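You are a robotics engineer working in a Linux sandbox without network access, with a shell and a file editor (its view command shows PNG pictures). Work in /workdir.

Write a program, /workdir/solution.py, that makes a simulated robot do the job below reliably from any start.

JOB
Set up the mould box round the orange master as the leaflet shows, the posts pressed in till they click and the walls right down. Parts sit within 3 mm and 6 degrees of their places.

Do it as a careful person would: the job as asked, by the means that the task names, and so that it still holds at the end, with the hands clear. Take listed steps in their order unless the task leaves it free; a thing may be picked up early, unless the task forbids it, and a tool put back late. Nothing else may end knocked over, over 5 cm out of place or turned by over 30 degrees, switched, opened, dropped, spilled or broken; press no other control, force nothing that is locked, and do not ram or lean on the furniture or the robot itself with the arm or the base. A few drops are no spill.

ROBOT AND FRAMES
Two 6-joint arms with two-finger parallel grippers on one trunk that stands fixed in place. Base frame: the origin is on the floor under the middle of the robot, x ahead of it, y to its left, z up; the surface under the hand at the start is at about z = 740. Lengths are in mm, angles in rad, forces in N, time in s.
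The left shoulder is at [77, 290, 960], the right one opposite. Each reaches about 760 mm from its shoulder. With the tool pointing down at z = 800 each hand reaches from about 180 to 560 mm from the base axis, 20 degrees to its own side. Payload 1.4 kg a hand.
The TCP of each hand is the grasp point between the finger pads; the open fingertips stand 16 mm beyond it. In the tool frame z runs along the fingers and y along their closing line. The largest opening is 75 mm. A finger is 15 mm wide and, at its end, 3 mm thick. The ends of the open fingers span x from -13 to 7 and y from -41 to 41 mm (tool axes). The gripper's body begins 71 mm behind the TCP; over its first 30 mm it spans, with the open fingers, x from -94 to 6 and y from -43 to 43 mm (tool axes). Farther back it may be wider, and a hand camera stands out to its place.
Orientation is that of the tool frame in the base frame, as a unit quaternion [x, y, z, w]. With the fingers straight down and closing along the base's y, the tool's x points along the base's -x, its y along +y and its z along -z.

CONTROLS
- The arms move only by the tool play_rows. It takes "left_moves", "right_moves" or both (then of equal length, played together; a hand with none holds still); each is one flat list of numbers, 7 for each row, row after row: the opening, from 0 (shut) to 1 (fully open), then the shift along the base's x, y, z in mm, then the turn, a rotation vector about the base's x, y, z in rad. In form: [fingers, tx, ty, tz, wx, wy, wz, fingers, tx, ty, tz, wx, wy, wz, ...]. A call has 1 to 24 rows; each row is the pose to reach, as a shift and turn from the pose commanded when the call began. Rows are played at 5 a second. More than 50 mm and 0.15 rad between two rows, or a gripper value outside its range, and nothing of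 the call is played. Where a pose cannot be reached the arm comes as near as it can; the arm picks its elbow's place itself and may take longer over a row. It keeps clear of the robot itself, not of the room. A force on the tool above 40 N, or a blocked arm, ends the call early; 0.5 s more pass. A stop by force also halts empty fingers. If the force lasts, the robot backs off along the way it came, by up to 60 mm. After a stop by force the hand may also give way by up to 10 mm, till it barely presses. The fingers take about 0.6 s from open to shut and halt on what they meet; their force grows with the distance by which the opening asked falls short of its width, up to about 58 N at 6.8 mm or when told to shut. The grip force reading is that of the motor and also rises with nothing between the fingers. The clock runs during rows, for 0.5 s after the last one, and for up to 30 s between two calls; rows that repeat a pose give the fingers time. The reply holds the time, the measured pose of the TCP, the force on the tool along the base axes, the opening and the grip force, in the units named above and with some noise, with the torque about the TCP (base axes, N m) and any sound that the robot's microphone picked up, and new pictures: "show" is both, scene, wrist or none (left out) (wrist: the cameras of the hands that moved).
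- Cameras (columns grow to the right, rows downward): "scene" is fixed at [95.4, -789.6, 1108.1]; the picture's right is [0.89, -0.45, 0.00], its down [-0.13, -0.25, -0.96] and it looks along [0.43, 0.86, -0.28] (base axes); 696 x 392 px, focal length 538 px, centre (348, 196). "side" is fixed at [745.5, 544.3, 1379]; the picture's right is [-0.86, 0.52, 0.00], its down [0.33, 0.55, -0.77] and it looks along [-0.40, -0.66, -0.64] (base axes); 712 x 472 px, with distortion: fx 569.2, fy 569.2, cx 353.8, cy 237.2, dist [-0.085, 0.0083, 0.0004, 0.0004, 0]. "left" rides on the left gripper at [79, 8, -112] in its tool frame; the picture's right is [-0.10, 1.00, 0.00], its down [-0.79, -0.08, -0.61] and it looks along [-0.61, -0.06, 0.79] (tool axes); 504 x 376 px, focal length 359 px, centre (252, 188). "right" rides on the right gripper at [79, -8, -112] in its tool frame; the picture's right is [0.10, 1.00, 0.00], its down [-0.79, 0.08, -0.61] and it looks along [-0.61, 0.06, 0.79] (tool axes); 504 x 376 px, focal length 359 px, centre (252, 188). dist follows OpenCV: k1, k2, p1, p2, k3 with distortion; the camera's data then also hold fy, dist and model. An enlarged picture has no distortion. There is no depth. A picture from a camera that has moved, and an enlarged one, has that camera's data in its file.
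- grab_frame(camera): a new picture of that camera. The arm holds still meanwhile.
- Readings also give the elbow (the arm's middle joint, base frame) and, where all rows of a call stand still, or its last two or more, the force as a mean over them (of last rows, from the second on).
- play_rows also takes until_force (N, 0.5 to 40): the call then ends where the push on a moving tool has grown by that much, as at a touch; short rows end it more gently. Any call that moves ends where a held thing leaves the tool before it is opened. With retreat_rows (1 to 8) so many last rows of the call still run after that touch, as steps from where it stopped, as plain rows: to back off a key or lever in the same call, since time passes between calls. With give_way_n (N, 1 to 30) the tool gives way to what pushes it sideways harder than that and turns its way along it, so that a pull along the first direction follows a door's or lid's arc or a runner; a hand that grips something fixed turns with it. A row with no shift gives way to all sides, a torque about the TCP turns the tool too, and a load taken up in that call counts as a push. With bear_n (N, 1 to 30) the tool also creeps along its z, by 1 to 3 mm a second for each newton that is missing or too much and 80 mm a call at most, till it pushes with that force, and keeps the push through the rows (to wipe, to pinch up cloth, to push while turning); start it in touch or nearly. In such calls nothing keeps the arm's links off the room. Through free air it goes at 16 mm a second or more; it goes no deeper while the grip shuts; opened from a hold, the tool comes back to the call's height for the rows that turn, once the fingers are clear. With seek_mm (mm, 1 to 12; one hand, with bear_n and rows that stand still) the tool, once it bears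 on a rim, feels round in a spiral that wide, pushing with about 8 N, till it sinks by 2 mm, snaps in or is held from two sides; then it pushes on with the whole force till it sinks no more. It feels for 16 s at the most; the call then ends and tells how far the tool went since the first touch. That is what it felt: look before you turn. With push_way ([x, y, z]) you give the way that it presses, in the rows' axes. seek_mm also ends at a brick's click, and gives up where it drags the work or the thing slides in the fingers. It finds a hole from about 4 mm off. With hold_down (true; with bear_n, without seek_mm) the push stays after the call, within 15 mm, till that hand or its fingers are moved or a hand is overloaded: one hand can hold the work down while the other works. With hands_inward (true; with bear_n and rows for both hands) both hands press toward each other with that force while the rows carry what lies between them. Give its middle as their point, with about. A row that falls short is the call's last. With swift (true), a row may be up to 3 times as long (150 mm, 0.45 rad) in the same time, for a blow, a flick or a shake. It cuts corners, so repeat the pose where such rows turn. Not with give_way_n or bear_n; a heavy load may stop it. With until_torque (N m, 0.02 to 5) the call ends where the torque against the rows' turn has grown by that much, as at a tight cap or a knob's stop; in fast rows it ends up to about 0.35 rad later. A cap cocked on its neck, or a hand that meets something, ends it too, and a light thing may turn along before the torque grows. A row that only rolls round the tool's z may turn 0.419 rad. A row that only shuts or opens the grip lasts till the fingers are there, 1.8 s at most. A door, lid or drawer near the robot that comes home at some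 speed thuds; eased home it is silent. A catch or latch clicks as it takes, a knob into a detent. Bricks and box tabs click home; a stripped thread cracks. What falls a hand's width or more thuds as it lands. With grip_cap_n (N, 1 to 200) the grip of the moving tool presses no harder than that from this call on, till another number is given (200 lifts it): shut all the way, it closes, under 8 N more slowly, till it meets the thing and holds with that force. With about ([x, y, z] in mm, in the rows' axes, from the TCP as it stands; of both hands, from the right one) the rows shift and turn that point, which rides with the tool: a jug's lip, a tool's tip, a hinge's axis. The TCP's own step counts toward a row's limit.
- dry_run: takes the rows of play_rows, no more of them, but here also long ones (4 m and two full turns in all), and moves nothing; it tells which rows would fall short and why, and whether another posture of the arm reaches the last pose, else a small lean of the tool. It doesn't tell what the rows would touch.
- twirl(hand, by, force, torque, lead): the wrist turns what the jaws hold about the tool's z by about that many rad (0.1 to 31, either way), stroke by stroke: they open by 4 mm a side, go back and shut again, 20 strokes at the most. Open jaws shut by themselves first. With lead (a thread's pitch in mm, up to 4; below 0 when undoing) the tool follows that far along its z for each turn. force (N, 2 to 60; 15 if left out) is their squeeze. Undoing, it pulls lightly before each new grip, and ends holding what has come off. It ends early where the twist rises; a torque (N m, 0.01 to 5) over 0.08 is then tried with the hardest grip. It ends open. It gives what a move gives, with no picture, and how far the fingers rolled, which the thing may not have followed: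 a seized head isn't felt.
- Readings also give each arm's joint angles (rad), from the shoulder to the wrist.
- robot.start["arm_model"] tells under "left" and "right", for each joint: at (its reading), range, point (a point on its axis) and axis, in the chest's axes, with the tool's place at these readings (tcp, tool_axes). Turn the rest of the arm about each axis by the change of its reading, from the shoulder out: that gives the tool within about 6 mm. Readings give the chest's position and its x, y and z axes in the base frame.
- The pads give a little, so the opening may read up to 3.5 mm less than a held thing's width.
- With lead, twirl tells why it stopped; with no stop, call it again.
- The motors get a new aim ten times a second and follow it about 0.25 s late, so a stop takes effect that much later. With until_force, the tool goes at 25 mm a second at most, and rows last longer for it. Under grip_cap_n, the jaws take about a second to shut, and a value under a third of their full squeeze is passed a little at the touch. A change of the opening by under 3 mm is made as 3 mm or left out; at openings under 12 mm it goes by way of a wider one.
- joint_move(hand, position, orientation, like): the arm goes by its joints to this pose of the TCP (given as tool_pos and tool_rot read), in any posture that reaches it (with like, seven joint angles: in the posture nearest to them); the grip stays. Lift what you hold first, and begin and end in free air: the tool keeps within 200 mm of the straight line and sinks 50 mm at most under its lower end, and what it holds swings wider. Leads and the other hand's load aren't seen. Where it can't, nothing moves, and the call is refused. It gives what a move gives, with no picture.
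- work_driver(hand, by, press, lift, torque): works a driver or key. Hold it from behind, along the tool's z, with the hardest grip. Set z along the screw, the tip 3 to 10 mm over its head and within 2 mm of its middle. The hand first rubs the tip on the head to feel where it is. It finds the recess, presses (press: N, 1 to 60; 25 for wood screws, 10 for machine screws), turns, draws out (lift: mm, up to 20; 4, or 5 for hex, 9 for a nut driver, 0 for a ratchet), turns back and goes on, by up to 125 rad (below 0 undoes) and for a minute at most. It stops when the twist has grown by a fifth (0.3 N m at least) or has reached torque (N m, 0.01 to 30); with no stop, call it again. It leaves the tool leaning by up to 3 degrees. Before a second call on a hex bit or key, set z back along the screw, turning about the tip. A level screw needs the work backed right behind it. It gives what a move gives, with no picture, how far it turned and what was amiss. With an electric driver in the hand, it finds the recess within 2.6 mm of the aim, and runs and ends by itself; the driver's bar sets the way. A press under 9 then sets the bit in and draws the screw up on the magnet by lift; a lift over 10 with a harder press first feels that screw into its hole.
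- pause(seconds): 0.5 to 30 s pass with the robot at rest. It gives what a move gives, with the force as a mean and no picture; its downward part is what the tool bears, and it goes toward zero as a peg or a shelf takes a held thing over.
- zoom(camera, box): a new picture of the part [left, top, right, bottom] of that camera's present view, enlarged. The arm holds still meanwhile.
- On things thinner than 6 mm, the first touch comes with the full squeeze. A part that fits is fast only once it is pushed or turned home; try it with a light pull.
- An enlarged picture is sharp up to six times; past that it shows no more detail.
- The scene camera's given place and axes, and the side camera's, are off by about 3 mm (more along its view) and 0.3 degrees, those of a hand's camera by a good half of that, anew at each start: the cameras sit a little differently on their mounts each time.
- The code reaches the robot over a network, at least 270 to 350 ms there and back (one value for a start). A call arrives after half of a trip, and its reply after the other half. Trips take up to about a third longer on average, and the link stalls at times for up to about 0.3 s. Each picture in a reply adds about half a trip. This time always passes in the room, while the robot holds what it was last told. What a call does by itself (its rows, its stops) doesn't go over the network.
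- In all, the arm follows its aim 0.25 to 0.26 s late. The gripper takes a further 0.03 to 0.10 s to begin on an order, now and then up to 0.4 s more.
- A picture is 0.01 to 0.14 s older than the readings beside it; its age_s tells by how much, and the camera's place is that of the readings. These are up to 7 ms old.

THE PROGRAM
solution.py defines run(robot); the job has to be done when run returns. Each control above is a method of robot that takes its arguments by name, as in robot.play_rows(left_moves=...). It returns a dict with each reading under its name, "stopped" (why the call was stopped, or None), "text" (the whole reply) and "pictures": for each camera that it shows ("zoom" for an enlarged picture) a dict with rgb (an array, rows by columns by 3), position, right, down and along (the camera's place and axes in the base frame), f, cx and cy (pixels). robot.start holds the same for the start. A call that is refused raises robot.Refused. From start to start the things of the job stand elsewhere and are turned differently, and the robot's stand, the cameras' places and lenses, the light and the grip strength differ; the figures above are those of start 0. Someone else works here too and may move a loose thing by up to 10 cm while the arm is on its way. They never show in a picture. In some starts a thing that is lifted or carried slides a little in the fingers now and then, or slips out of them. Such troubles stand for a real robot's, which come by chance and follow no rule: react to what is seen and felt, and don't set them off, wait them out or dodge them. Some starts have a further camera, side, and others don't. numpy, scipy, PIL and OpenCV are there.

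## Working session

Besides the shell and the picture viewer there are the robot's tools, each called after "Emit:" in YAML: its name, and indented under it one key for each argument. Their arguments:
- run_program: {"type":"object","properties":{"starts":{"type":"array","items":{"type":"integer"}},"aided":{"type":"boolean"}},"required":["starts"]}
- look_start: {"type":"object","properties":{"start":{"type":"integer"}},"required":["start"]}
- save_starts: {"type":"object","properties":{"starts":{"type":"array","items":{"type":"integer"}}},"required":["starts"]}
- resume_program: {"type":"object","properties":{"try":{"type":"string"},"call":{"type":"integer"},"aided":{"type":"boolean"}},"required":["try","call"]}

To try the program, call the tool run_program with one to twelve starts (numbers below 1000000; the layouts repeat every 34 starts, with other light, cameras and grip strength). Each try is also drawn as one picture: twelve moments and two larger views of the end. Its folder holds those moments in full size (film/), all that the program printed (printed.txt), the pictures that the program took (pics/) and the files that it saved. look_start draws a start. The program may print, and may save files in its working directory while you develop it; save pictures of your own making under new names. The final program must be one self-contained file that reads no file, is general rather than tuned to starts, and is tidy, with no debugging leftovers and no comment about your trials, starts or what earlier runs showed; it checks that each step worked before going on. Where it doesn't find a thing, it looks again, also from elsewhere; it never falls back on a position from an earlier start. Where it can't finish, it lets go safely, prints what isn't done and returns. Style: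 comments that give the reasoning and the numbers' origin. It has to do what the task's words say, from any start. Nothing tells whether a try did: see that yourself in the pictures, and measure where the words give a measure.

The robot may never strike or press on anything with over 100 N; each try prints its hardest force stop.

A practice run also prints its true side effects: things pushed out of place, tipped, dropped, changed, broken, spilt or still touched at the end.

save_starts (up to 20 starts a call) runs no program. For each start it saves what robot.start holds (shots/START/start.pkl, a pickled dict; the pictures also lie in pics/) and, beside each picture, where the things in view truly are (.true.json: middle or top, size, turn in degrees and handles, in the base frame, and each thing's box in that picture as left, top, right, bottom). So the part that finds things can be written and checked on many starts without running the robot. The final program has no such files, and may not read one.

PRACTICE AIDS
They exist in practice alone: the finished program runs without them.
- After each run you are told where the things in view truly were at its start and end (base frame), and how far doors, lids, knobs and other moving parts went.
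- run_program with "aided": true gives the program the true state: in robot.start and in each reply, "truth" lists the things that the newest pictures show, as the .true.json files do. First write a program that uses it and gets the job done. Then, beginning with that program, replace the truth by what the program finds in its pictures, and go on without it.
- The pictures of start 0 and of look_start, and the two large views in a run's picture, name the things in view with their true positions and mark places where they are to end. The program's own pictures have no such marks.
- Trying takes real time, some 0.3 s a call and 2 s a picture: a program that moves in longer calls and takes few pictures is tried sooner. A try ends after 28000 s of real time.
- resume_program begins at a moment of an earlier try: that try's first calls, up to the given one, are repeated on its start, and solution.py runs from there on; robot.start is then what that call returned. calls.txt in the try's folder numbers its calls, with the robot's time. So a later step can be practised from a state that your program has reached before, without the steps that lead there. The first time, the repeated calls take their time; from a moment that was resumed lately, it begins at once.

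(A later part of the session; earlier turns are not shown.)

```bash
cd /workdir; cat src/h_job.py
```

```text
# ---------------------------------------------------------------- the job

MOVES, MISHAPS = 100, 20    # the job takes 11 to 17 moves when nothing goes wrong


def between_pads(change):
    """Of a change of pose in the tool's axes, the part that flat pads allow: a slide along them and a turn in their plane."""
    pad = np.array([0, 0, 8.0])
    R = rot(rotvec(change[:3, :3]) * [0, 1, 0])
    return pose(R, apply(change, pad) * [1, 0, 1] - R @ pad)


class Job(Scene):

    def __init__(self, robot):
        super().__init__(robot)
        # A refused call, or a fit that breaks down on a poor picture, is a mishap like any other.
        self.mishaps = Trouble, robot.Refused, ArithmeticError, LookupError, TypeError, ValueError, cv2.error

    # ------------------------------------------------------------ measuring

    def slides(self, arm, seen, aside):
        """The likeliest poses of a held part that has slid and turned between the pads; a camera may be off by `aside`."""
        turned = [arm.tool @ between_pads(pose(rot([0, a * DEG, 0]))) @ arm.in_hand for a in range(-40, 41, 4)]
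        shifts = lattice(16 + aside, aside / 2, 20 + aside) @ arm.tool[:3, :3].T
        return [T for view, covers in seen for T in sweep(view, arm.held.kind.shape, turned, shifts, covers)]

    def see_held(self, arm, views, loose=True):
        """Measures how the part sits between the fingers; while it is hidden, the last measure stands."""
        kind, axes = arm.held.kind, arm.tool[:3, :3]
        seen = [(view, self.covers(view, arm.held)) for view in views]
        seen = [(view, covers) for view, covers in seen if shown(view, kind.shape, arm.part, covers) > 0.2]
        if seen:
            T, support = best_fit(seen, kind.shape, arm.part, [], (2, 1, 2, 1, 2, 1), 3, axes)
            # Seen edge-on alone, a flat part would seem to have slid anywhere.
            telling = len(seen) > 1 or kind not in (WHITE, BLUE, BRIDGE)
            if loose and telling and (support < 0.55 or farthest(kind, arm.part, T) > 2.5):
                T, support = best_fit(seen, kind.shape, arm.part, self.slides(arm, seen, 0), (2, 1, 2, 1, 3, 1), 3, axes)
            self.robot.note("held", arm.side, kind.name, support, arm.in_hand, inv(arm.tool) @ T, arm.tool)  #DEV
            if support > 0.35:
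                arm.in_hand = inv(arm.tool) @ T

    def measure(self, arm, thing, reach=4, loose=True):
        """Brings a part, held or just let go, and the plate up to date, as the working arm's readings have them.

        A hand's camera judges distance badly, and sees a wall only edge-on; so the idle arm's camera watches from
        the side. Gives how well the pictures bear out the part (None if it is hidden).
        """
        views, T = [arm.picture()], arm.part if arm.held else thing.T
        if self.watcher:
            views.append(self.watcher.zoom(np.vstack([apply(self.plate.T, PLATE.corners), apply(T, thing.kind.corners)])))
        plates = [self.see_plate(view, r, thing) for view, r in zip(views, (reach, 7))]
        if all(seen is None for seen in plates):
            raise Moved("the plate isn't where it was")
        if plates[0] is not None:
            self.set_plate(plates[0])
        if plates[-1] is None:
            views = views[:1]
        elif len(views) > 1:
            views[1].move(self.plate.T @ inv(plates[1]))
        if arm.held:
            self.see_held(arm, views, loose)
        # Last, all is fitted together: the plate (doubt 0), the part (1), and the place of the second camera (2).
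        T, shape, sights = arm.part if arm.held else thing.T, self.assembly(thing), []
        for i, view in enumerate(views):
            covers = self.covers(view, thing)
            if shown(view, thing.kind.shape, T, covers) > 0.2:
                sights.append((view, thing.kind.shape, T, covers, [1, 2][:i + 1]))
        showing, from_side = len(sights), any(2 in indices for *_, indices in sights)
        rest = [other for other in self.built() if other is not thing]
        sights += [(view, shape, self.plate.T, self.covers(view, self.plate, *rest), [0, 2][:i + 1])
                   for i, view in enumerate(views) if plates[i] is not None]
        # The pads leave a held part little play across them. Only a view from the side tells a free part's height.
        if arm.held:
            own = doubt(apply(T, thing.kind.middle), (1.5, 0.7, 1.5, 1, 1.5, 1), arm.tool[:3, :3])
        else:
            own = doubt(apply(T, thing.kind.middle), (1, 1, 3 if from_side else 0.05, 1, 1, 1))
        doubts = [doubt(self.plate.middle, (3, 3, 2, 0.4, 0.4, 1)), own, doubt(self.plate.middle, (3, 3, 3, 0.3, 0.3, 0.3))]
        (plate, part, _), supports = fit_together(sights, doubts, 2.5 if arm.held else 4)
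        self.set_plate(plate @ self.plate.T)
        if arm.held:
            arm.in_hand = inv(arm.tool) @ part @ T
        else:
            thing.T = part @ T
        self.robot.note("joint", thing.kind.name, supports, showing, T, part @ T, self.plate.T, [(v.side, v.pose) for v in views], _, [(t.kind.name, t.place) for t in self.built() if t is not thing])  #DEV
        return supports[:showing].max() if showing else None

    def offset(self, arm, place, q=None):
        """How far the held part's tip and its axes are off a place on the plate (base axes; mm, rad)."""
        tip = pose(None, arm.held.kind.tip)
        return np.r_[gap(self.plate.T @ place @ tip, arm.true.forward(arm.q if q is None else q) @ arm.in_hand @ tip)]

    def tool_at(self, arm, place, height):
        """The tool pose that has the held part this high over a place on the plate."""
        return shifted(self.plate.T @ place, height * UP) @ inv(arm.in_hand)

    # ------------------------------------------------------------ taking a part

    def face(self, arm, tool, points, share):
        """Goes above a tool pose if that shows a share of the points; else to where the camera faces them."""
        above = arm.above(tool, self.height() - 15)
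        if arm.sees(above[None], points)[0] >= share:
            self.travel(arm, above)
        elif not self.turn_to(arm, points.mean(0), 240, 0, 15):
            raise Trouble("the %s arm's camera can't be brought there" % arm.side)

    def come_down(self, arm, goal):
        """Straight down onto a tool pose, by way of the travelling height if the hand isn't above it."""
        shift, turn = gap(arm.tool, goal)
        if np.hypot(*shift[:2]) > 15 or np.linalg.norm(turn) > 12 * DEG or not arm.aim_known:
            self.travel(arm, goal)
        else:
            over = shifted(goal, -min(shift[2] / 2, 0) * UP)
            arm.follow(np.vstack([arm.line(arm.tool, over), arm.line(over, goal)]), 15)

    def land(self, arm, goal):
        """The last stretch to a tool pose, with the fingertips to 2 mm: half the play that they have in a tight spot."""
        def errors(q):
            shift, turn = gap(arm.true.forward(q) @ pose(None, [0, 0, 12]), goal @ pose(None, [0, 0, 12]))
            return np.r_[shift / 2.0, turn / (2.5 * DEG)]
        arm.straight(goal, 12)
        if np.abs(errors(arm.q)).max() > 6:
            raise Trouble("the %s hand has met something" % arm.side)
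        arm.settle(errors, 4)

    def spy(self, arm, thing):
        """Brings a part up to date before the hand comes down on it; someone may have moved it."""
        if thing.place is not None:
            self.measure(arm, thing, 8)
            return
        if thing.astray:
            T, support = self.examine(arm, thing.kind, [thing.T], [thing])
            found = Thing(thing.kind, T) if support is None or support > 0.35 else None
        else:
            found = [Thing(thing.kind, T) for _, T in self.sighted(arm, arm.picture(), thing.kind, thing.middle, 22, [thing])]
            found = found[0] if found else self.confirm(arm, thing.kind, thing.T, [thing])
        if found is None:
            raise Moved("the %s isn't where it was" % thing.kind.name)
        thing.T = like_turn(thing.kind, found.T, thing.T)

    def close_on(self, move, sure=False):
        """From a little way off: looks once more, unless `sure` also whether the part is there, and grips it."""
        arm, thing, kind = move.arm, move.thing, move.thing.kind
        T, support = self.examine(arm, kind, [thing.T], [thing])
        self.robot.note("near", "%.2f" % (support or 0), gap(thing.T, T)[0])  #DEV
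        if support is not None and (support < 0.35 and not sure or farthest(kind, thing.T, T) > 14):
            raise Trouble("the %s isn't under the hand" % kind.name)
        tool = like_turn(kind, T if thing.astray else levelled(kind, T), thing.T) @ move.grip
        self.land(arm, tool)
        self.robot.note("landed", gap(arm.tool, tool))  #DEV
        if kind in (WHITE, BLUE) and move.width > 40 and not self.partner(arm).held:
            arm.sink([0, 0, 16], 6)         # a flat wall's edges are but 5 mm high: the fingertips go down till they touch
        arm.grip(0.0)
        self.robot.note("gripped", arm.width, gap(arm.tool, tool))  #DEV
        # The pads give, so the opening reads up to 3.5 mm less than the part's width.
        if not max(move.width - 4, 2) < arm.width < move.width + 2:
            raise Trouble("the %s wasn't gripped" % kind.name)
        arm.in_hand = between_pads(inv(arm.tool) @ tool) @ inv(move.settled)
        arm.held, arm.snapped, thing.place, thing.failures = thing, False, None, 0

    def grasp(self, move):
        """Goes to a part, makes sure that it still lies as planned, and grips it."""
        arm, thing = move.arm, move.thing
        arm.opening = 75.0
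        self.face(arm, move.tool, apply(thing.T, thing.kind.corners), 0.9)
        arm.take_aim()
        self.spy(arm, thing)
        shift, turn = gap(move.tool, thing.T @ move.grip)
        self.robot.note("take", arm.side, thing.kind.name, move.tool @ inv(move.grip), thing.T, move.grip, move.opening)  #DEV
        if np.linalg.norm(shift) > 12 or np.linalg.norm(turn) > 10 * DEG:
            raise Trouble("the %s lies otherwise than it did" % thing.kind.name)
        # The fingers come down along the faces that they are to grip.
        across = thing.T[:3, :3] @ move.across
        arm.opening = move.opening
        self.come_down(arm, shifted(thing.T @ move.grip, 30 * unit(UP - across * across[2])))
        self.close_on(move)

    def pass_on(self, giver, tool, move):
        """Holds the part out at a tool pose, and has the other hand take it."""
        taker, thing, kind = move.arm, giver.held, giver.held.kind
        self.robot.note("pass", giver.side, thing.kind.name, move.cost, tool, move.tool, move.settled)  #DEV
        self.travel(giver, tool)
        thing.T, thing.astray, support = giver.part, True, 0
        # In such postures the arms disagree by up to 10 mm, so the taker first sees for itself where the part is.
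        self.post_watcher(giver, kind.shape, thing.T, giver.tool[None], thing.middle)
        if self.watcher:
            view = taker.picture()
            seen = [(view, self.covers(view, thing))]
            slid = self.slides(giver, seen, 8)
            T, support = best_fit(seen, kind.shape, thing.T, slid, (3, 2, 3, 2, 3, 2), 6, giver.tool[:3, :3])
            self.robot.note("offered", kind.name, support, thing.T, T, view.pose)  #DEV
            self.park(taker)
            thing.T = like_turn(kind, T, thing.T) if support > 0.4 else thing.T
        if farthest(kind, giver.part, thing.T) > 14:
            giver.in_hand = between_pads(inv(giver.tool) @ thing.T @ inv(giver.in_hand)) @ giver.in_hand
            raise Trouble("the %s has slid in the fingers" % kind.name)
        taker.opening, self.parked = move.opening, None
        try:
            taker.travel(backed(thing.T @ move.grip), self.height())
            self.close_on(move, support > 0.4)
            giver.held = None
        finally:
            idle = giver if taker.held else taker
            self.working = self.partner(idle)
            idle.grip(min(max(idle.opening, idle.width + 12), 75))
            idle.straight(backed(idle.tool), 12)
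            self.park(idle)

    # ------------------------------------------------------------ setting it down

    def turn_costs(self, arm, goal, on_plate):
        """For each like turn of a goal for the held part: how awkward it is, and the opening to let go with."""
        kind = arm.held.kind
        rise, sight = (kind.entry + HOVER, landmarks(self.plate)) if on_plate else (LIFT, None)
        # The plan kept 0.03 rad off the limits; a millimetre of difference in the grip shouldn't undo it.
        return tool_costs(arm, goal @ kind.turns @ inv(arm.in_hand), round(arm.width), self.others(arm.held), rise, sight, -0.03)

    def best_turn(self, arm, goal, on_plate, begun=None):
        """The like turn of a goal for the held part that suits the arm best, and the opening to let go with."""
        kind, (costs, openings) = arm.held.kind, self.turn_costs(arm, goal, on_plate)
        if np.isinf(costs.min()):
            raise Trouble("the %s can't be set there as it is held" % kind.name)
        # A turn that has been begun with is kept as long as it can be.
        costs -= [100 * np.array_equal(turn, begun) for turn in kind.turns]
        return kind.turns[costs.argmin()], openings[costs.argmin()]

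    def lower(self, arm, place, height, force):
        """Straight toward a height above the place, and on till the part bears down with this force."""
        lean = arm.leaning(apply(arm.part, arm.held.kind.tip), force)
        arm.straight(self.tool_at(arm, place, height), 6, lean)
        self.robot.note("press", force, self.offset(arm, place), "")  #DEV

    def line_up(self, arm, place):
        """Hovers where sinking by the shoulder alone will take the part's tip into its lead-in."""
        kind = arm.held.kind
        # A third of what the lead-ins take in, or less.
        limits = np.array([0.8, 0.8, 4, 1.5 * DEG, 1.5 * DEG, (20 if kind.round else 1.5 if kind is POST else 0.8) * DEG])

        def errors(q):
            height = self.offset(arm, place, q)[2] - kind.entry
            at_entry = self.offset(arm, place, arm.sunk(q, apply(arm.in_hand, kind.tip), height))
            at_entry[2] = height - HOVER
            return at_entry / limits

        for attempt in range(6):
            if attempt in (0, 3) or np.abs(errors(arm.q)).max() > 6:
                q = arm.solve(self.tool_at(arm, place, kind.entry))[0][0]
                self.come_down(arm, arm.true.forward(arm.sunk(q, apply(arm.in_hand, kind.tip), -HOVER)))
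            else:
                arm.settle(errors, 5)
            self.watch(arm, place)
            self.measure(arm, arm.held)
            self.robot.note("hover", errors(arm.q))  #DEV
            if np.abs(errors(arm.q)).max() < 1.4:
                break

    def watch(self, arm, place):
        """Has the idle arm watch the held part go into a place, unless it already does."""
        if not self.watcher:
            kind = arm.held.kind
            T = shifted(self.plate.T @ place, kind.entry * UP)
            tools = np.array([self.tool_at(arm, place, height) for height in (kind.entry, 0)])
            self.post_watcher(arm, kind.shape, T, tools, (apply(T, kind.middle) + self.plate.middle) / 2)

    def enter(self, arm, place, aside):
        """Tries to bring the held part a little way into its place, aiming `aside` of it; tells whether it went in."""
        kind, aim = arm.held.kind, place @ pose(None, [*aside, 0])
        wall = kind in (WHITE, BLUE)
        if wall:
            # A wall has but 0.5 mm of play lengthwise. So the corner nearer the shoulder goes 7 mm ahead, in the middle
            # of its 5 mm deep slot, and is then drawn to the slot's back, which brings the other corner over its own.
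            end = kind.corners[:, 0].max() * np.sign((self.plate.T @ place)[:3, 0] @ (arm.true.origin - self.plate.middle))
            aim, drawn = (aim @ pose(rot([0, 3.5 / end, 0]), [x * np.sign(end), 0, 3.5]) for x in (-1.8, 2.5))
        self.line_up(arm, aim)
        arm.sink(apply(arm.in_hand, kind.tip), self.offset(arm, aim)[2] - kind.entry + (5 if wall else 7))
        self.robot.note("sunk0", self.offset(arm, aim))  #DEV
        if wall:
            self.lower(arm, drawn, kind.entry - 12, 0)
        self.lower(arm, place, max(kind.entry - (18 if wall else 10), 0), 2)
        self.measure(arm, arm.held)
        self.robot.note("sunk", self.offset(arm, place))  #DEV
        return self.offset(arm, place)[2] < kind.inside and np.linalg.norm(self.offset(arm, place)[3:5]) < 5 * DEG

    def seat(self, arm, place):
        """Takes an entered part right down; tells whether it is there."""
        if arm.held.kind is POST:
            # A post clicks at 12 to 20 N. If the robot ends the push first, it may still have clicked.
            with suppress(Stopped):
                for force in (12, 16, 20, 24, 28):
                    if not arm.snapped:
                        self.lower(arm, place, 0, force)
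            return arm.snapped
        for force in (3, 6, 9):
            # Step by step, so that a part that sticks isn't leant on.
            for height in np.arange(self.offset(arm, place)[2] - 20, 0, -20):
                self.lower(arm, place, height, 0)
                if self.offset(arm, place)[2] > height + 10:
                    return False
            self.lower(arm, place, 0, force)
            self.measure(arm, arm.held, loose=False)
            self.robot.note("pressed", self.offset(arm, place), arm.snapped)  #DEV
            if self.offset(arm, place)[2] < 1.5:
                return True
        return False

    def release(self, arm, opening):
        """Opens the fingers and lifts them clear of the part."""
        arm.relax()
        thing = arm.let_go()
        arm.grip(opening)
        arm.clear_of(apply(thing.T, thing.kind.corners)[:, 2].max() + 8)

    def lay_down(self, arm, goal):
        """Sets the held part down on the table: to 6 mm over it, then by the shoulder alone till it rests."""
        thing = arm.held
        turn, opening = self.best_turn(arm, goal, False)
        self.travel(arm, shifted(goal @ turn @ inv(arm.in_hand), 25 * UP))
        self.see_held(arm, [arm.picture()])
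        self.land(arm, shifted(goal @ turn @ inv(arm.in_hand), 6 * UP))
        arm.sink(apply(arm.in_hand, thing.kind.middle), 10)
        self.release(arm, opening)
        thing.T, thing.astray = levelled(thing.kind, thing.T), False

    def leave(self, arm, place, opening):
        """Lets go of a part that is built in, and looks whether it stays in its place and is right down."""
        thing, clicked = arm.held, arm.snapped and arm.held.kind is POST
        thing.place = place if clicked else shifted(place, max(self.offset(arm, place)[2], 0) * UP)
        thing.astray, thing.home = False, clicked
        self.release(arm, opening)
        arm.grip(75.0)
        thing.T = self.plate.T @ thing.place
        if not clicked:
            support = self.measure(arm, thing)
            self.robot.note("placed", thing.kind.name, support or 0, gap(self.plate.T @ place, like_turn(thing.kind, thing.T, self.plate.T @ place)))  #DEV
            if support is not None and support < 0.3 or not self.lodge(thing):
                thing.place, thing.astray = None, True
                raise Moved("the %s didn't stay in its place" % thing.kind.name)

    def build_in(self, arm, place):
        """Carries the held part to a place on the plate and builds it in."""
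        kind = arm.held.kind
        turn, opening = self.best_turn(arm, self.plate.T @ place, True)
        self.travel(arm, arm.above(self.tool_at(arm, place @ turn, kind.entry + HOVER + 10), self.height() - 10))
        arm.take_aim()
        self.watch(arm, place @ turn)
        self.measure(arm, arm.held, 8)
        # Where the pictures mislead, they do so alike each time: later tries aim a little aside.
        for aside in ((0, 0), (0, 0), (1.7, 0), (-1.7, 0), (0, 1.7), (0, -1.7)):
            turn, opening = self.best_turn(arm, self.plate.T @ place, True, turn)
            if self.enter(arm, place @ turn, aside):
                # A post that is held aslant would turn in the fingers before it clicks: it is left loose, to be taken anew.
                aslant = kind is POST and abs(arm.in_hand[2, 2]) < np.cos(39 * DEG)
                if aslant or self.seat(arm, place @ turn):
                    return self.leave(arm, place @ turn, opening)
            arm.rise(kind.entry + HOVER - self.offset(arm, place @ turn)[2], 8)
        arm.shunned.append(self.tool_at(arm, place @ turn, 0))
        arm.held.failures += 1
        raise Trouble("the %s didn't go in" % kind.name)

    # ------------------------------------------------------------ the steps

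    def todo(self):
        """The kind of part that the leaflet's next step takes; None when all are done."""
        return next((kind for kind in COUNTS if len(self.free_places(kind))), None)

    def plan(self, kind):
        """The next move for a part of this kind. One that sits loosely in its place, or has fallen, may be in the others' way."""
        if self.missing(kind):
            raise Moved("a %s is missing" % kind.name)
        parts = [thing for thing in self.of_kind(kind) if not thing.home]
        for thing in parts:
            if thing.place is None:
                thing.T = rested(thing, [slab for slab in self.things if slab.kind not in COUNTS])
        first = [thing for thing in parts if thing.place is not None] or [thing for thing in parts if thing.astray]
        for some in [first, parts] if 0 < len(first) < len(parts) else [parts]:
            move = next_move(self.arms, self.things, some, self.plate, self.free_places(kind), self.bare)
            if move:
                return move
        raise Moved("no way was found to move a %s" % kind.name)

    def make(self, move):
        """Takes a part and brings it to its place, or a stage nearer."""
        arm, thing, old_place = move.arm, move.thing, move.thing.place
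        self.robot.note("move", thing.kind.name, move.arm.side, move.cost, move.settled, move.place)  #DEV
        try:
            self.grasp(move)
        except Trouble as trouble:
            arm.shunned.append(move.tool)
            thing.failures += 1
            if thing.failures > 1:
                thing.place, thing.astray = None, True
                raise Moved(str(trouble))
            raise
        if old_place is not None and move.place is not None and np.allclose(old_place[:2, 3], move.place[:2, 3]):
            place = inv(self.plate.T) @ like_turn(thing.kind, self.plate.T @ move.place, arm.part)
            if thing.kind is not POST:
                self.watch(arm, place)
            self.measure(arm, thing, loose=False)
            if self.seat(arm, place):
                return self.leave(arm, place, move.opening)
        arm.rise(LIFT + thing.kind.entry * (old_place is not None), 8)
        if move.place is not None:
            self.build_in(arm, move.place)
        elif move.goal is not None:
            self.lay_down(arm, move.goal)

    def carry_on(self, arm):
        """Plans anew for a part that is still in the hand: to a free place, down onto the table, or into the other hand."""
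        thing, kind, places = arm.held, arm.held.kind, self.free_places(arm.held.kind)
        arm.clear_of(self.height())
        self.see_held(arm, [arm.picture()])
        costs = [self.turn_costs(arm, self.plate.T @ place, True)[0].min() for place in places]
        if min(costs) < AWKWARD and thing.failures < 2:
            return self.build_in(arm, places[np.argmin(costs)])
        if kind not in (WHITE, BLUE):
            for poses, onward in stopovers(self.arms, self.others(thing), kind, self.plate, places, self.bare):
                totals = onward + [self.turn_costs(arm, T, False)[0].min() for T in poses]
                if np.isfinite(totals.min()):
                    thing.failures = 0
                    return self.lay_down(arm, poses[totals.argmin()])
        offer = meeting(arm, self.partner(arm), self.things, self.plate, places)
        if offer and (thing.failures > 1 or offer[1].cost < min(costs) + 2):
            return self.pass_on(arm, *offer)
        self.build_in(arm, places[np.argmin(costs)])

    def recover(self, trouble):
        """Gets the hands clear after something went wrong, and looks again at what may have changed."""
        for arm in (self.working, self.partner(self.working)):
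            if not arm.held and arm.lowest(arm.tool[None])[0] < self.height():
                arm.grip(min(max(arm.opening, arm.width + 8), 75))
            arm.clear_of(self.height())
        if isinstance(trouble, Moved):
            self.find_plate()
            if not self.find_strays():
                self.find_all()

    def check(self):
        """Looks at the finished box from all round; a part that fits clearly better elsewhere, or nowhere, is sought anew."""
        views = self.look_round([self.working, self.partner(self.working)], self.plate.middle + 30 * UP)
        for thing in self.built():
            seen = [(view, self.covers(view, thing)) for view in views]
            seen = [(view, covers) for view, covers in seen if shown(view, thing.kind.shape, thing.T, covers) > 0.2]
            if seen and thing.kind is not POST:
                _, there = fit(seen, thing.kind.shape, thing.T, (0.7, 0.7, 0.7, 0.5, 0.5, 0.5), 1.5)
                T, best = fit(seen, thing.kind.shape, thing.T, (2, 2, 3, 1, 1, 1), 5)
                self.robot.note("check", thing.kind.name, len(seen), there, best, gap(thing.T, T))  #DEV
                if max(there, best) < 0.25 or best > there + 0.15 and np.linalg.norm(gap(thing.T, T)[0]) > 3:
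                    thing.place, thing.home, thing.astray = None, False, True
        if self.todo():
            raise Moved("a %s is out of its place" % self.todo().name)

    def work(self):
        """Does the leaflet's steps; after a mishap it looks again and plans anew."""
        self.calibrate()
        self.find_all()
        trouble, mishaps = None, 0
        for _ in range(MOVES):
            try:
                if trouble:
                    self.recover(trouble)
                    trouble = None
                if self.working.held:
                    self.carry_on(self.working)
                elif self.todo():
                    self.make(self.plan(self.todo()))
                else:
                    return self.check()
            except self.mishaps as error:
                print("TROUBLE", type(error).__name__, str(error)[:70], len(self.robot.log))  #DEV
                if not isinstance(error, Trouble): traceback.print_exc(limit=-3, file=sys.stdout)  #DEV
                self.robot.note("trouble", str(error))  #DEV
                trouble, mishaps = trouble if isinstance(trouble, Moved) else error, mishaps + 1
                if mishaps > MISHAPS:
                    raise

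    def put_away(self, arm):
        """Sets what the hand holds down on a bare spot of the table, turned as it is."""
        lowest = min(apply(arm.part, arm.held.kind.corners)[:, 2].min(), apply(arm.tool, hand_points(75)[0])[:, 2].min())
        for spot in free_spots(self.others(arm.held), 50, self.bare):
            goal = shifted(arm.tool, [*(spot - apply(arm.part, arm.held.kind.middle))[:2], TABLE + 3 - lowest])
            if arm.solve(goal)[1][0] > 0.03:
                self.travel(arm, goal)
                break
        self.release(arm, 75.0)

    def withdraw(self):
        """Takes both hands clear of everything, empty."""
        with suppress(*self.mishaps):
            self.recover(None)
        for arm in self.arms:
            with suppress(*self.mishaps):
                if arm.held:
                    self.put_away(arm)
        for arm in (self.working, self.partner(self.working)):
            with suppress(*self.mishaps):
                self.park(arm)


def run(robot):
    job = Job(robot)
    try:
        job.work()
    except job.mishaps as trouble:
        print("Stopped: %s." % trouble)
    job.withdraw()
    done = [thing.kind for thing in job.built() if thing.home]
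    left = ["%d x %s" % (count - done.count(kind), kind.name) for kind, count in COUNTS.items() if done.count(kind) < count]
    print("Not built in: %s." % ", ".join(left) if left else "The mould box is set up.")
```

```bash
cd /workdir; cat src/g_scene.py
```

```text
# ---------------------------------------------------------------- knowing where things are

COUNTS = {kind: len(places) for kind, places in STEPS}
# Places to look at, all over the table within reach and a hand's picture apart: a first round, and one between them.
FIRST_LOOKS = [(x, y) for y, way in ((130, 1), (350, -1), (-50, 1), (-250, -1)) for x in (330, 490, 650)[::way]]
SECOND_LOOKS = [(x, y) for y in (460, 240, 40, -150, -350) for x in (260, 410, 570, 720)]
FLOOR = np.array([(x, y, TABLE) for x in range(150, 720, 6) for y in range(-380, 550, 6)])


def like_turn(kind, T, near):
    """Of the poses that look the same as T, the one nearest to another."""
    if kind.round:
        return nudged(pose(near[:3, :3], T[:3, 3]), np.zeros(3), turn_between(near[:3, 2], T[:3, 2]))
    return max(T @ kind.turns, key=lambda U: (U[:3, :3] * near[:3, :3]).sum())


def farthest(kind, A, B):
    """How far (mm) the corner that moves most goes from one pose to the other."""
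    return np.linalg.norm(apply(A, kind.corners) - apply(like_turn(kind, B, A), kind.corners), axis=1).max()


def levelled(kind, T):
    """The pose with its tilt taken out, if it is near one of the kind's ways to rest."""
    ups = [rest[2, :3] @ turn[:3, :3] for rest in kind.rests for turn in kind.turns]
    up = T[:3, :3] @ max(ups, key=lambda up: up @ T[2, :3])
    if up[2] < np.cos(8 * DEG):
        return T
    return nudged(T @ pose(None, kind.middle), np.zeros(3), np.cross(up, UP)) @ pose(None, -kind.middle)


def rested(thing, slabs):
    """The pose raised till it is free of the table and the slabs, if a picture's error of 5 mm can account for that."""
    for up in np.arange(0, 6, 0.5):
        points = apply(thing.T, thing.kind.shape.points) + up * UP
        if points[:, 2].min() > TABLE - 0.3 and all(slab.distance(points).min() > 1 for slab in slabs):
            return shifted(thing.T, up * UP)
    return thing.T


class Scene:
    """The arms' cameras, and what they have shown of the things on the table."""

    def __init__(self, robot):
        self.robot = robot
        self.arms = [Arm(robot, "left"), Arm(robot, "right")]
        self.things, self.plate, self.wood = [], None, np.zeros(len(FLOOR), bool)
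        self.working, self.parked, self.watcher = self.arms[0], None, None

    def partner(self, arm):
        return self.arms[arm is self.arms[0]]

    def others(self, *some):
        return [thing for thing in self.things if thing not in some]

    def of_kind(self, kind):
        return [thing for thing in self.things if thing.kind is kind]

    def built(self):
        return [thing for thing in self.things if thing.place is not None]

    def height(self):
        """A height that clears everything by twice the arm's sag; a post in its holder, at 76, is the tallest loose thing."""
        resting = self.others(*[arm.held for arm in self.arms])
        return max([TABLE + 76] + [apply(thing.T, thing.kind.corners)[:, 2].max() for thing in resting]) + 28

    def park(self, arm):
        """Brings an arm to its berth, unless it is there."""
        if self.parked is not arm:
            arm.travel(arm.true.forward(arm.berth), self.height())
        self.parked, self.watcher = arm, None

    def travel(self, arm, goal):
        """Makes this the working arm and brings it to a tool pose, with the other one out of its way."""
        self.park(self.partner(arm))
        self.working = arm
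        arm.travel(goal, self.height())

    def post_watcher(self, arm, shape, T, tools, target):
        """Aims the idle arm's camera at the target, from where it sees a shape at T from another side than the working arm's.

        It keeps 50 mm clear of the working arm, as that stands and at the given tool poses.
        """
        other, middle = self.partner(arm), apply(T, shape.points.mean(0))
        slants = (30, 43, 56, 70) if target[2] > self.height() else (30, 43, 56)
        poses = np.array([other.aimed(target, azimuth * DEG, slant, distance)
                          for azimuth in range(-135, 136, 15) for slant in slants for distance in (330, 390, 450, 510)])
        q, margin = other.solve(poses)
        postures = np.vstack([arm.q, arm.solve(tools)[0]])
        covers = [(hand_shape(round(arm.width)), tools[0], 3.0), *[(thing.kind.shape, thing.T, 0.0) for thing in self.built()]]
        merits = np.zeros(len(poses))
        for i in np.flatnonzero((margin > 0.05) & (other.lowest(poses) > self.height())):
            other.lens.pose = poses[i] @ other.mount
            ray = middle - other.lens.pose[:3, 3]
            merits[i] = shown(other.lens, shape, T, covers) * (0.3 + abs(unit(ray) @ tools[0, :3, 1])) / np.linalg.norm(ray)
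        for i in np.argsort(-merits)[:np.count_nonzero(merits)]:
            if spacing(arm, postures, other, np.linspace(other.q, q[i], 4)[1:]) > 50:
                self.parked, self.watcher = None, other
                # A stop may leave it a little short, which only moves the picture.
                with suppress(Stopped):
                    other.travel(poses[i], self.height())
                return

    def turn_to(self, arm, target, *how):
        """Brings the arm's camera to bear on a point; tells whether the arm can do so."""
        goal = arm.facing(self.height() - 20, np.asarray(target, float), *how)
        if goal is not None:
            if not arm.held:
                arm.opening = 75.0
            with suppress(Stopped):
                self.travel(arm, goal)
                return True
        return False

    def nearer_arm(self, point):
        """The arm to look at a point with; the working one is favoured, which saves parking it."""
        return min(self.arms, key=lambda arm: np.linalg.norm(arm.true.origin[:2] - point[:2]) - 120 * (arm is self.working))

    def covers(self, view, *but):
        """What may hide something in this view, the other hand included; the margins allow for the doubt about its place."""
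        hands = [(hand_shape(round(arm.width + 1)), arm.tool, 3.0) for arm in self.arms
                 if np.linalg.norm((arm.tool @ arm.mount - view.pose)[:3, 3]) > 50]
        held = [(arm.held.kind.shape, arm.part, 2.0) for arm in self.arms if arm.held and arm.held not in but]
        return hands + held + [(thing.kind.shape, thing.T, 1.0) for thing in self.others(*but, *[arm.held for arm in self.arms])
                               if view.inside(view.project(thing.middle), -view.f / 3)]

    def set_plate(self, T):
        self.plate.T = T
        for thing in self.built():
            thing.T = T @ thing.place

    # ------------------------------------------------------------ the arms' own errors

    def spot_plate(self, view, centre, radius):
        """The plate's pose in a wide picture whose camera may be some degrees off, or None."""
        fits = [fit([(view, [])], PLATE.shape, T, (20, 20, 12, 3, 3, 4), reach)
                for score, T in search(view, PLATE, centre, radius, 5.0, 3) if score > 0.3 for reach in (16, 8)]
        T, support = max(fits, key=lambda found: found[1], default=(None, 0))
        self.robot.note("spot", support, T)  #DEV
        return T if support > 0.45 else None

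    def calibrate(self):
        """Sees the plate from seven postures of each arm and finds the joints' errors that make them agree."""
        for arm in self.arms:
            if not arm.find_mount(arm.view(self.robot.start["pictures"][arm.side])):
                arm.grip(75.0)
                arm.find_mount(arm.picture())
        for _ in range(3):
            sightings, T = [], None
            for x, y in sorted(FIRST_LOOKS + SECOND_LOOKS + [(450, 0)], key=lambda at: np.hypot(at[0] - 450, at[1]))[:12]:
                arm = self.nearer_arm(np.array([x, y + 1]))
                if T is None and self.turn_to(arm, [x, y, TABLE], 400, 0, 15):
                    T = self.spot_plate(arm.picture(), np.array([x, y]), 220)
            if T is None:
                continue
            for arm in self.arms:
                for how in ((290, 0, 25, 0), (250, 35, 35, 15), (250, -35, 35, -15), (260, 0, 52, 0),
                            (250, 0, 15, 60), (250, 0, 15, -60), (330, 0, 35, 0)):
                    if self.turn_to(arm, [*T[:2, 3], TABLE + PLATE_TOP], *how):
                        view = arm.picture()
                        seen = self.spot_plate(view, T[:2, 3], 140)
                        if seen is not None:
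                            sightings.append((arm, view.q, inv(view.pose) @ seen))
                            self.agree(sightings)
                            T = arm.true.forward(view.q) @ arm.mount @ sightings[-1][2]
            if all(sum(arm is s[0] for s in sightings) >= 4 for arm in self.arms):
                T, misses = self.agree(sightings)
                print("cal", len(sightings), misses.max().round(1), [(a.true.offsets / DEG).round(1) for a in self.arms])  #DEV
                # The joints' play leaves about 1 mm; far more means that the plate was moved meanwhile.
                if np.sort(misses)[-2] < 4:
                    self.plate = Thing(PLATE, T)
                    self.things.append(self.plate)
                    return
        raise Trouble("the base plate wasn't found")

    def agree(self, sightings):
        """Sets the joints' offsets; gives the plate's pose and how far (mm) each sighting misses it."""
        def seen():
            return [arm.true.forward(q) @ arm.mount @ T for arm, q, T in sightings]

        def plate(x):
            return pose(rot_z(x[14] * DEG), [x[12], x[13], TABLE])

        def misses(x):
            for arm, offsets in zip(self.arms, x[:12].reshape(2, 6)):
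                arm.true.set_offsets(offsets * DEG)
            # The plate looks the same turned by half a turn.
            gaps = [np.r_[gap(plate(x), T @ PLATE.turns[int(T[:3, 0] @ plate(x)[:3, 0] < 0)])] for T in seen()]
            # A turn counts as it would at 300 mm. The light wrist joints are off by degrees, the big ones by less than one.
            return np.r_[(gaps * np.array([1, 1, 1, 300, 300, 300])).ravel(), x[:12] / np.tile([0.8, 0.6, 0.7, 2, 2, 2.5], 2)]

        last = seen()[-1]
        first = np.r_[np.zeros(12), last[:2, 3], np.arctan2(last[1, 0], last[0, 0]) / DEG]
        x = least_squares(misses, first, loss="soft_l1", max_nfev=40).x
        return plate(x), np.sqrt((misses(x)[:-12].reshape(-1, 6) ** 2).mean(1))

    # ------------------------------------------------------------ the plate

    def assembly(self, *but):
        """The shape of the plate with what is built on it."""
        shape = Shape()
        for thing in [self.plate, *self.built()]:
            if thing not in but:
                shape.join(thing.kind.shape, inv(self.plate.T) @ thing.T)
        return shape

    def see_plate(self, view, reach, *but):
        """The pose of the plate, with what is built on it, as this view has it; None if it isn't about where it was."""
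        shape, last = self.assembly(*but), self.plate.T
        covers = self.covers(view, self.plate, *[thing for thing in self.built() if thing not in but])
        spread = (reach, reach, 3, 0.7, 0.7, 1.5)
        T, support = best_fit([(view, covers)], shape, last, [], spread, reach)
        if support < 0.5:
            turned = [last @ pose(rot_z(a * DEG)) for a in (-2, 0, 2)]
            swept = sweep(view, shape, turned, lattice(reach + 4, reach + 4, 4), covers)
            T, support = best_fit([(view, covers)], shape, last, swept, spread, reach)
        self.robot.note("plate", view.side, support, self.plate.T, T, view.tool, [(t.kind.name, t.place) for t in self.built() if t not in but])  #DEV
        return T if support > 0.38 else None

    def find_plate(self):
        """Faces the plate with an empty hand; someone may have moved it by up to 10 cm."""
        for arm, turn in product([self.watcher or self.working, self.partner(self.watcher or self.working)], (0, 35, -35)):
            if not arm.held and self.turn_to(arm, self.plate.middle, 300, turn, 20):
                view = arm.picture()
                T = self.see_plate(view, 8)
                if T is None:
                    T = self.spot_plate(view, self.plate.middle, 150)
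                if T is not None:
                    on_table = pose(rot_z(np.arctan2(T[1, 0], T[0, 0])), [*T[:2, 3], TABLE])
                    return self.set_plate(like_turn(PLATE, on_table, self.plate.T))
        raise Trouble("the base plate isn't seen")

    # ------------------------------------------------------------ the parts

    def examine(self, arm, kind, starts, but=()):
        """Fits a thing that lies about at one of these poses in an enlarged picture.

        Gives its pose, and how well the edges bear it out (None if it is hidden).
        """
        view = arm.zoom(apply(starts[0], kind.corners))
        covers, spread = self.covers(view, *but), (5, 5, 2, 1.5, 1.5, 4)
        if shown(view, kind.shape, starts[0], covers) < 0.2:
            return starts[0], None
        fits = [fit([(view, covers)], kind.shape, start, spread, reach) for start in starts for reach in (5, 2.5)]
        if 0.15 < max(support for _, support in fits) < 0.65:
            fits += [fit([(view, covers)], kind.shape, shifted(start, step * way), spread, 3)
                     for start in starts[:2] for way in view.pose[:3, :2].T for step in (-4.5, 4.5)]
        self.robot.note("examine", arm.side, kind.name, starts[0], fits, view.tool)  #DEV
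        return max(fits, key=lambda found: found[1])

    def taken(self, kind, T, but=()):
        """Whether a known thing is where this one is supposed to be; holders do hold things."""
        middle = apply(T, kind.middle)
        return kind in COUNTS and any(np.linalg.norm(thing.middle - middle) < 18 if thing.kind is kind else
                                      thing.kind.shape.distance(apply(inv(thing.T), middle[None]))[0] < 0
                                      for thing in self.others(*but))

    def missing(self, kind):
        return max(COUNTS[kind] - len(self.of_kind(kind)), 0)

    def free_places(self, kind):
        done = [thing.place for thing in self.built() if thing.kind is kind and thing.home]
        return np.array([place for place in dict(STEPS)[kind] if not any(np.allclose(place[:2, 3], T[:2, 3]) for T in done)])

    def sighted(self, arm, view, kind, centre, radius, but=()):
        """What the arm's present view shows of a kind, besides the known things, as (merit, pose), best first."""
        found = []
        for score, T in search(view, kind, centre, radius, 2.8):
            reach = min(np.linalg.norm(apply(T, kind.middle) - other.true.origin) for other in self.arms)
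            if score > 0.4 and reach < 760 and not self.taken(kind, T, but) and len(found) <= COUNTS.get(kind, 0):
                T, support = self.examine(arm, kind, [T, *end_for_end(kind, T)[::2]] if T[2, 2] < 0.5 else [T], but)
                self.robot.note("cand", arm.side, kind.name, score, support or 0, T)  #DEV
                if support and support > 0.4:
                    found.append((score * support, levelled(kind, T)))
        return sorted(found, key=lambda entry: -entry[0])

    def confirm(self, arm, kind, T, but=()):
        """Looks from another side, where a picture or a shadow no longer fits. Gives the thing, or None."""
        middle = apply(T, kind.middle)
        for turn in (40, -40, 0):
            if self.turn_to(arm, middle, 240, turn, 25):
                for merit, again in self.sighted(arm, arm.picture(), kind, middle, 16, but)[:1]:
                    self.robot.note("confirm", kind.name, merit, np.linalg.norm(apply(again, kind.middle) - middle), again)  #DEV
                    if merit > 0.28 and np.linalg.norm(apply(again, kind.middle) - middle) < 10:
                        return Thing(kind, again, merit)
                if turn < 0:
                    break
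        return None

    def survey(self, looks, kinds, holders):
        """Looks at places for parts of these kinds; notes what looks like holders, and where bare wood shows."""
        for x, y, turn in looks:
            arm = self.arms[0] if y > 20 else self.arms[1]
            if self.turn_to(arm, [x, y, TABLE], 340, turn, 5):
                view, centre = arm.picture(), np.array([x, y])
                pixels = view.project(FLOOR)
                wooden = (np.abs(sample(view.tints(), pixels)) < [0.08, 0.15, 0.6]).all(1)      # grain and shadows vary so much
                self.wood |= view.inside(pixels) & (sample(view.clear(), pixels) > 0.5) & wooden
                for kind in holders:
                    for score, T in search(view, kind, centre, 300, 4.0, 3):
                        T, support = fit([(view, [])], kind.shape, T, (5, 5, 1, 0.7, 0.7, 5), 5)
                        holders[kind].append((score * support, T))
                found = [(*entry, kind) for kind in kinds for entry in self.sighted(arm, view, kind, centre, 260)]
                for merit, T, kind in sorted(found, key=lambda entry: -entry[0]):
                    # A picture in the leaflet may pass for a part, until a better one turns up.
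                    weakest = min(self.of_kind(kind), key=lambda thing: thing.merit, default=None)
                    if (self.missing(kind) or merit > weakest.merit - 0.1) and not self.taken(kind, T):
                        thing = self.confirm(arm, kind, T)
                        if thing and not self.taken(kind, thing.T) and (self.missing(kind) or thing.merit > weakest.merit):
                            self.things = [*self.others(None if self.missing(kind) else weakest), thing]

    def bare(self, spot, radius):
        """Whether nothing unknown lies round a spot of the table."""
        return self.wood[np.hypot(*(FLOOR - spot)[:, :2].T) < radius].mean() > 0.92

    def find_holder(self, kind, candidates):
        """Wood on wood is easily mistaken, so the likeliest places of a holder are looked at from close by."""
        own = self.of_kind(POST if kind is POST_HOLDER else FUNNEL)
        strangers = np.array([[*thing.middle[:2], TABLE + 10] for thing in self.others(*own)])
        candidates = [(merit, T) for merit, T in candidates if Thing(kind, T).distance(strangers).min() > 0]
        places, merits = np.array([T[:2, 3] for _, T in candidates]), np.array([merit for merit, _ in candidates])
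        likeliest = [candidates[i][1] for i in apart(places, merits, 4)]
        for T in likeliest:
            if self.turn_to(self.nearer_arm(T[:3, 3]), T[:3, 3], 260, 30, 10):
                for merit, found in self.sighted(self.working, self.working.picture(), kind, T[:3, 3], 16)[:1]:
                    self.robot.note("confirm", kind.name, merit, 0, found)  #DEV
                    if merit > 0.3:
                        return [Thing(kind, found)]
        return [Thing(kind, T) for T in likeliest[:1]]

    def find_all(self):
        """Finds the loose parts anew, and the holders, which only have to be kept clear of."""
        before, holders = self.things, {POST_HOLDER: [], FUNNEL_HOLDER: []}
        self.things = [thing for thing in before
                       if thing in (self.plate, self.working.held) or thing.place is not None or thing.astray]
        self.wood[:] = False
        self.survey([(x, y, 0) for x, y in FIRST_LOOKS], [kind for kind in COUNTS if self.missing(kind)], holders)
        for x, y in SECOND_LOOKS:
            if any(map(self.missing, COUNTS)):
                self.survey([(x, y, 20)], [kind for kind in COUNTS if self.missing(kind)], holders)
        # The four walls stand in a row in their holder.
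        rack = [thing for thing in before if thing.kind is WALL_HOLDER]
        walls = [thing for thing in self.others(*self.built()) if thing.kind in (WHITE, BLUE) and not thing.astray]
        if len(walls) == 4 and not rack:
            yaw = np.angle(sum((wall.T[0, 0] + 1j * wall.T[1, 0]) ** 2 for wall in walls)) / 2
            rack = [Thing(WALL_HOLDER, pose(rot_z(yaw), [*np.mean([wall.middle for wall in walls], 0)[:2], TABLE]))]
        self.things += rack
        for kind, candidates in holders.items():
            self.things += self.find_holder(kind, candidates)
        for kind in [kind for kind in COUNTS for _ in range(self.missing(kind))]:
            # What is still missing may have fallen over; it is sought first where it was last seen.
            last = next((thing for thing in before if thing.kind is kind and not self.taken(kind, thing.T)), self.plate)
            looks = [tuple(last.middle[:2]), *FIRST_LOOKS, *SECOND_LOOKS]
            self.seek(kind, sorted(looks, key=lambda at: np.linalg.norm(at - last.middle[:2])))
        for thing, arm in product(self.things, self.arms):
            self.wood |= thing.distance(FLOOR + 10 * UP) < 12
            arm.far = max(arm.far, apply(thing.T, thing.kind.corners)[:, 0].max())
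        self.robot.note("things", [(t.kind.name, t.T) for t in self.things])  #DEV

    # ------------------------------------------------------------ parts that have fallen

    def look_round(self, arms, target):
        """Pictures of a place from three sides for each arm; where it is on the plate, that puts the cameras' places right."""
        views = []
        for arm, (turn, slant) in product(arms, ((40, 35), (0, 10), (-40, 35))):
            if self.turn_to(arm, target, 240, turn, slant):
                views.append(arm.picture())
                T = self.see_plate(views[-1], 8) if np.hypot(*(target - self.plate.middle)[:2]) < 90 else None
                if T is not None:
                    views[-1].move(self.plate.T @ inv(T))
        return views

    def lodge(self, thing, clicked=False):
        """Counts a part as built in if it sits in a free place, and as home if it is right down. Tells whether it sits."""
        for place in self.free_places(thing.kind):
            place = inv(self.plate.T) @ like_turn(thing.kind, self.plate.T @ place, thing.T)
            shift, turn = gap(self.plate.T @ place, thing.T)
            # The job's own 3 mm and 6 degrees.
            if np.hypot(*shift[:2]) < 3 and shift[2] < thing.kind.inside and np.linalg.norm(turn) < 6 * DEG:
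                thing.home, thing.astray = clicked if thing.kind is POST else shift[2] < 2, False
                thing.place = place if thing.home else shifted(place, max(shift[2], 0) * UP)
                thing.T = self.plate.T @ thing.place
                return True
        return False

    def seek(self, kind, looks):
        """Looks at places in turn for a part that may lie anyhow, and adds it to the things. Tells whether it was found."""
        def screened(view):
            view.covers += [(kind.shape, thing.T, 1.0) for thing in self.of_kind(kind) if thing is not self.working.held]
            return view

        tried = []
        for at in np.array(looks):
            arm = self.nearer_arm(at)
            if self.turn_to(arm, [*at, TABLE], 320, 0, 5):
                for score, T in search(screened(arm.picture()), kind, at, 200, 4.0, 4, kind.falls()):
                    middle = apply(T, kind.middle)
                    self.robot.note("fallen?", kind.name, score, middle)  #DEV
                    if score > 0.42 and len(tried) < 8 and all(np.hypot(*(middle - other)[:2]) > 30 for other in tried):
                        tried.append(middle)
                        seen = [(screened(view), self.covers(view)) for view in self.look_round([arm], middle)]
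                        T, merit = locate(seen, kind, middle)
                        self.robot.note("fallen", kind.name, merit, T)  #DEV
                        if merit > 0.38 and not self.taken(kind, T):
                            # A white wall is the same upside down.
                            self.things.append(Thing(kind, end_for_end(kind, T)[0] if kind is WHITE and T[2, 2] < 0 else T))
                            self.things[-1].astray = not self.lodge(self.things[-1])
                            return True
        return False

    def find_strays(self):
        """Seeks the parts that may have fallen, round where they were last. Tells whether there were some, and all were found."""
        strays = [thing for thing in self.things if thing.astray and thing is not self.working.held]
        self.things = self.others(*strays)
        round_about = [(0, 0), (70, 50), (-70, 50), (0, -90)]
        return bool(strays) and all([self.seek(thing.kind, thing.middle[:2] + round_about) for thing in strays])
```

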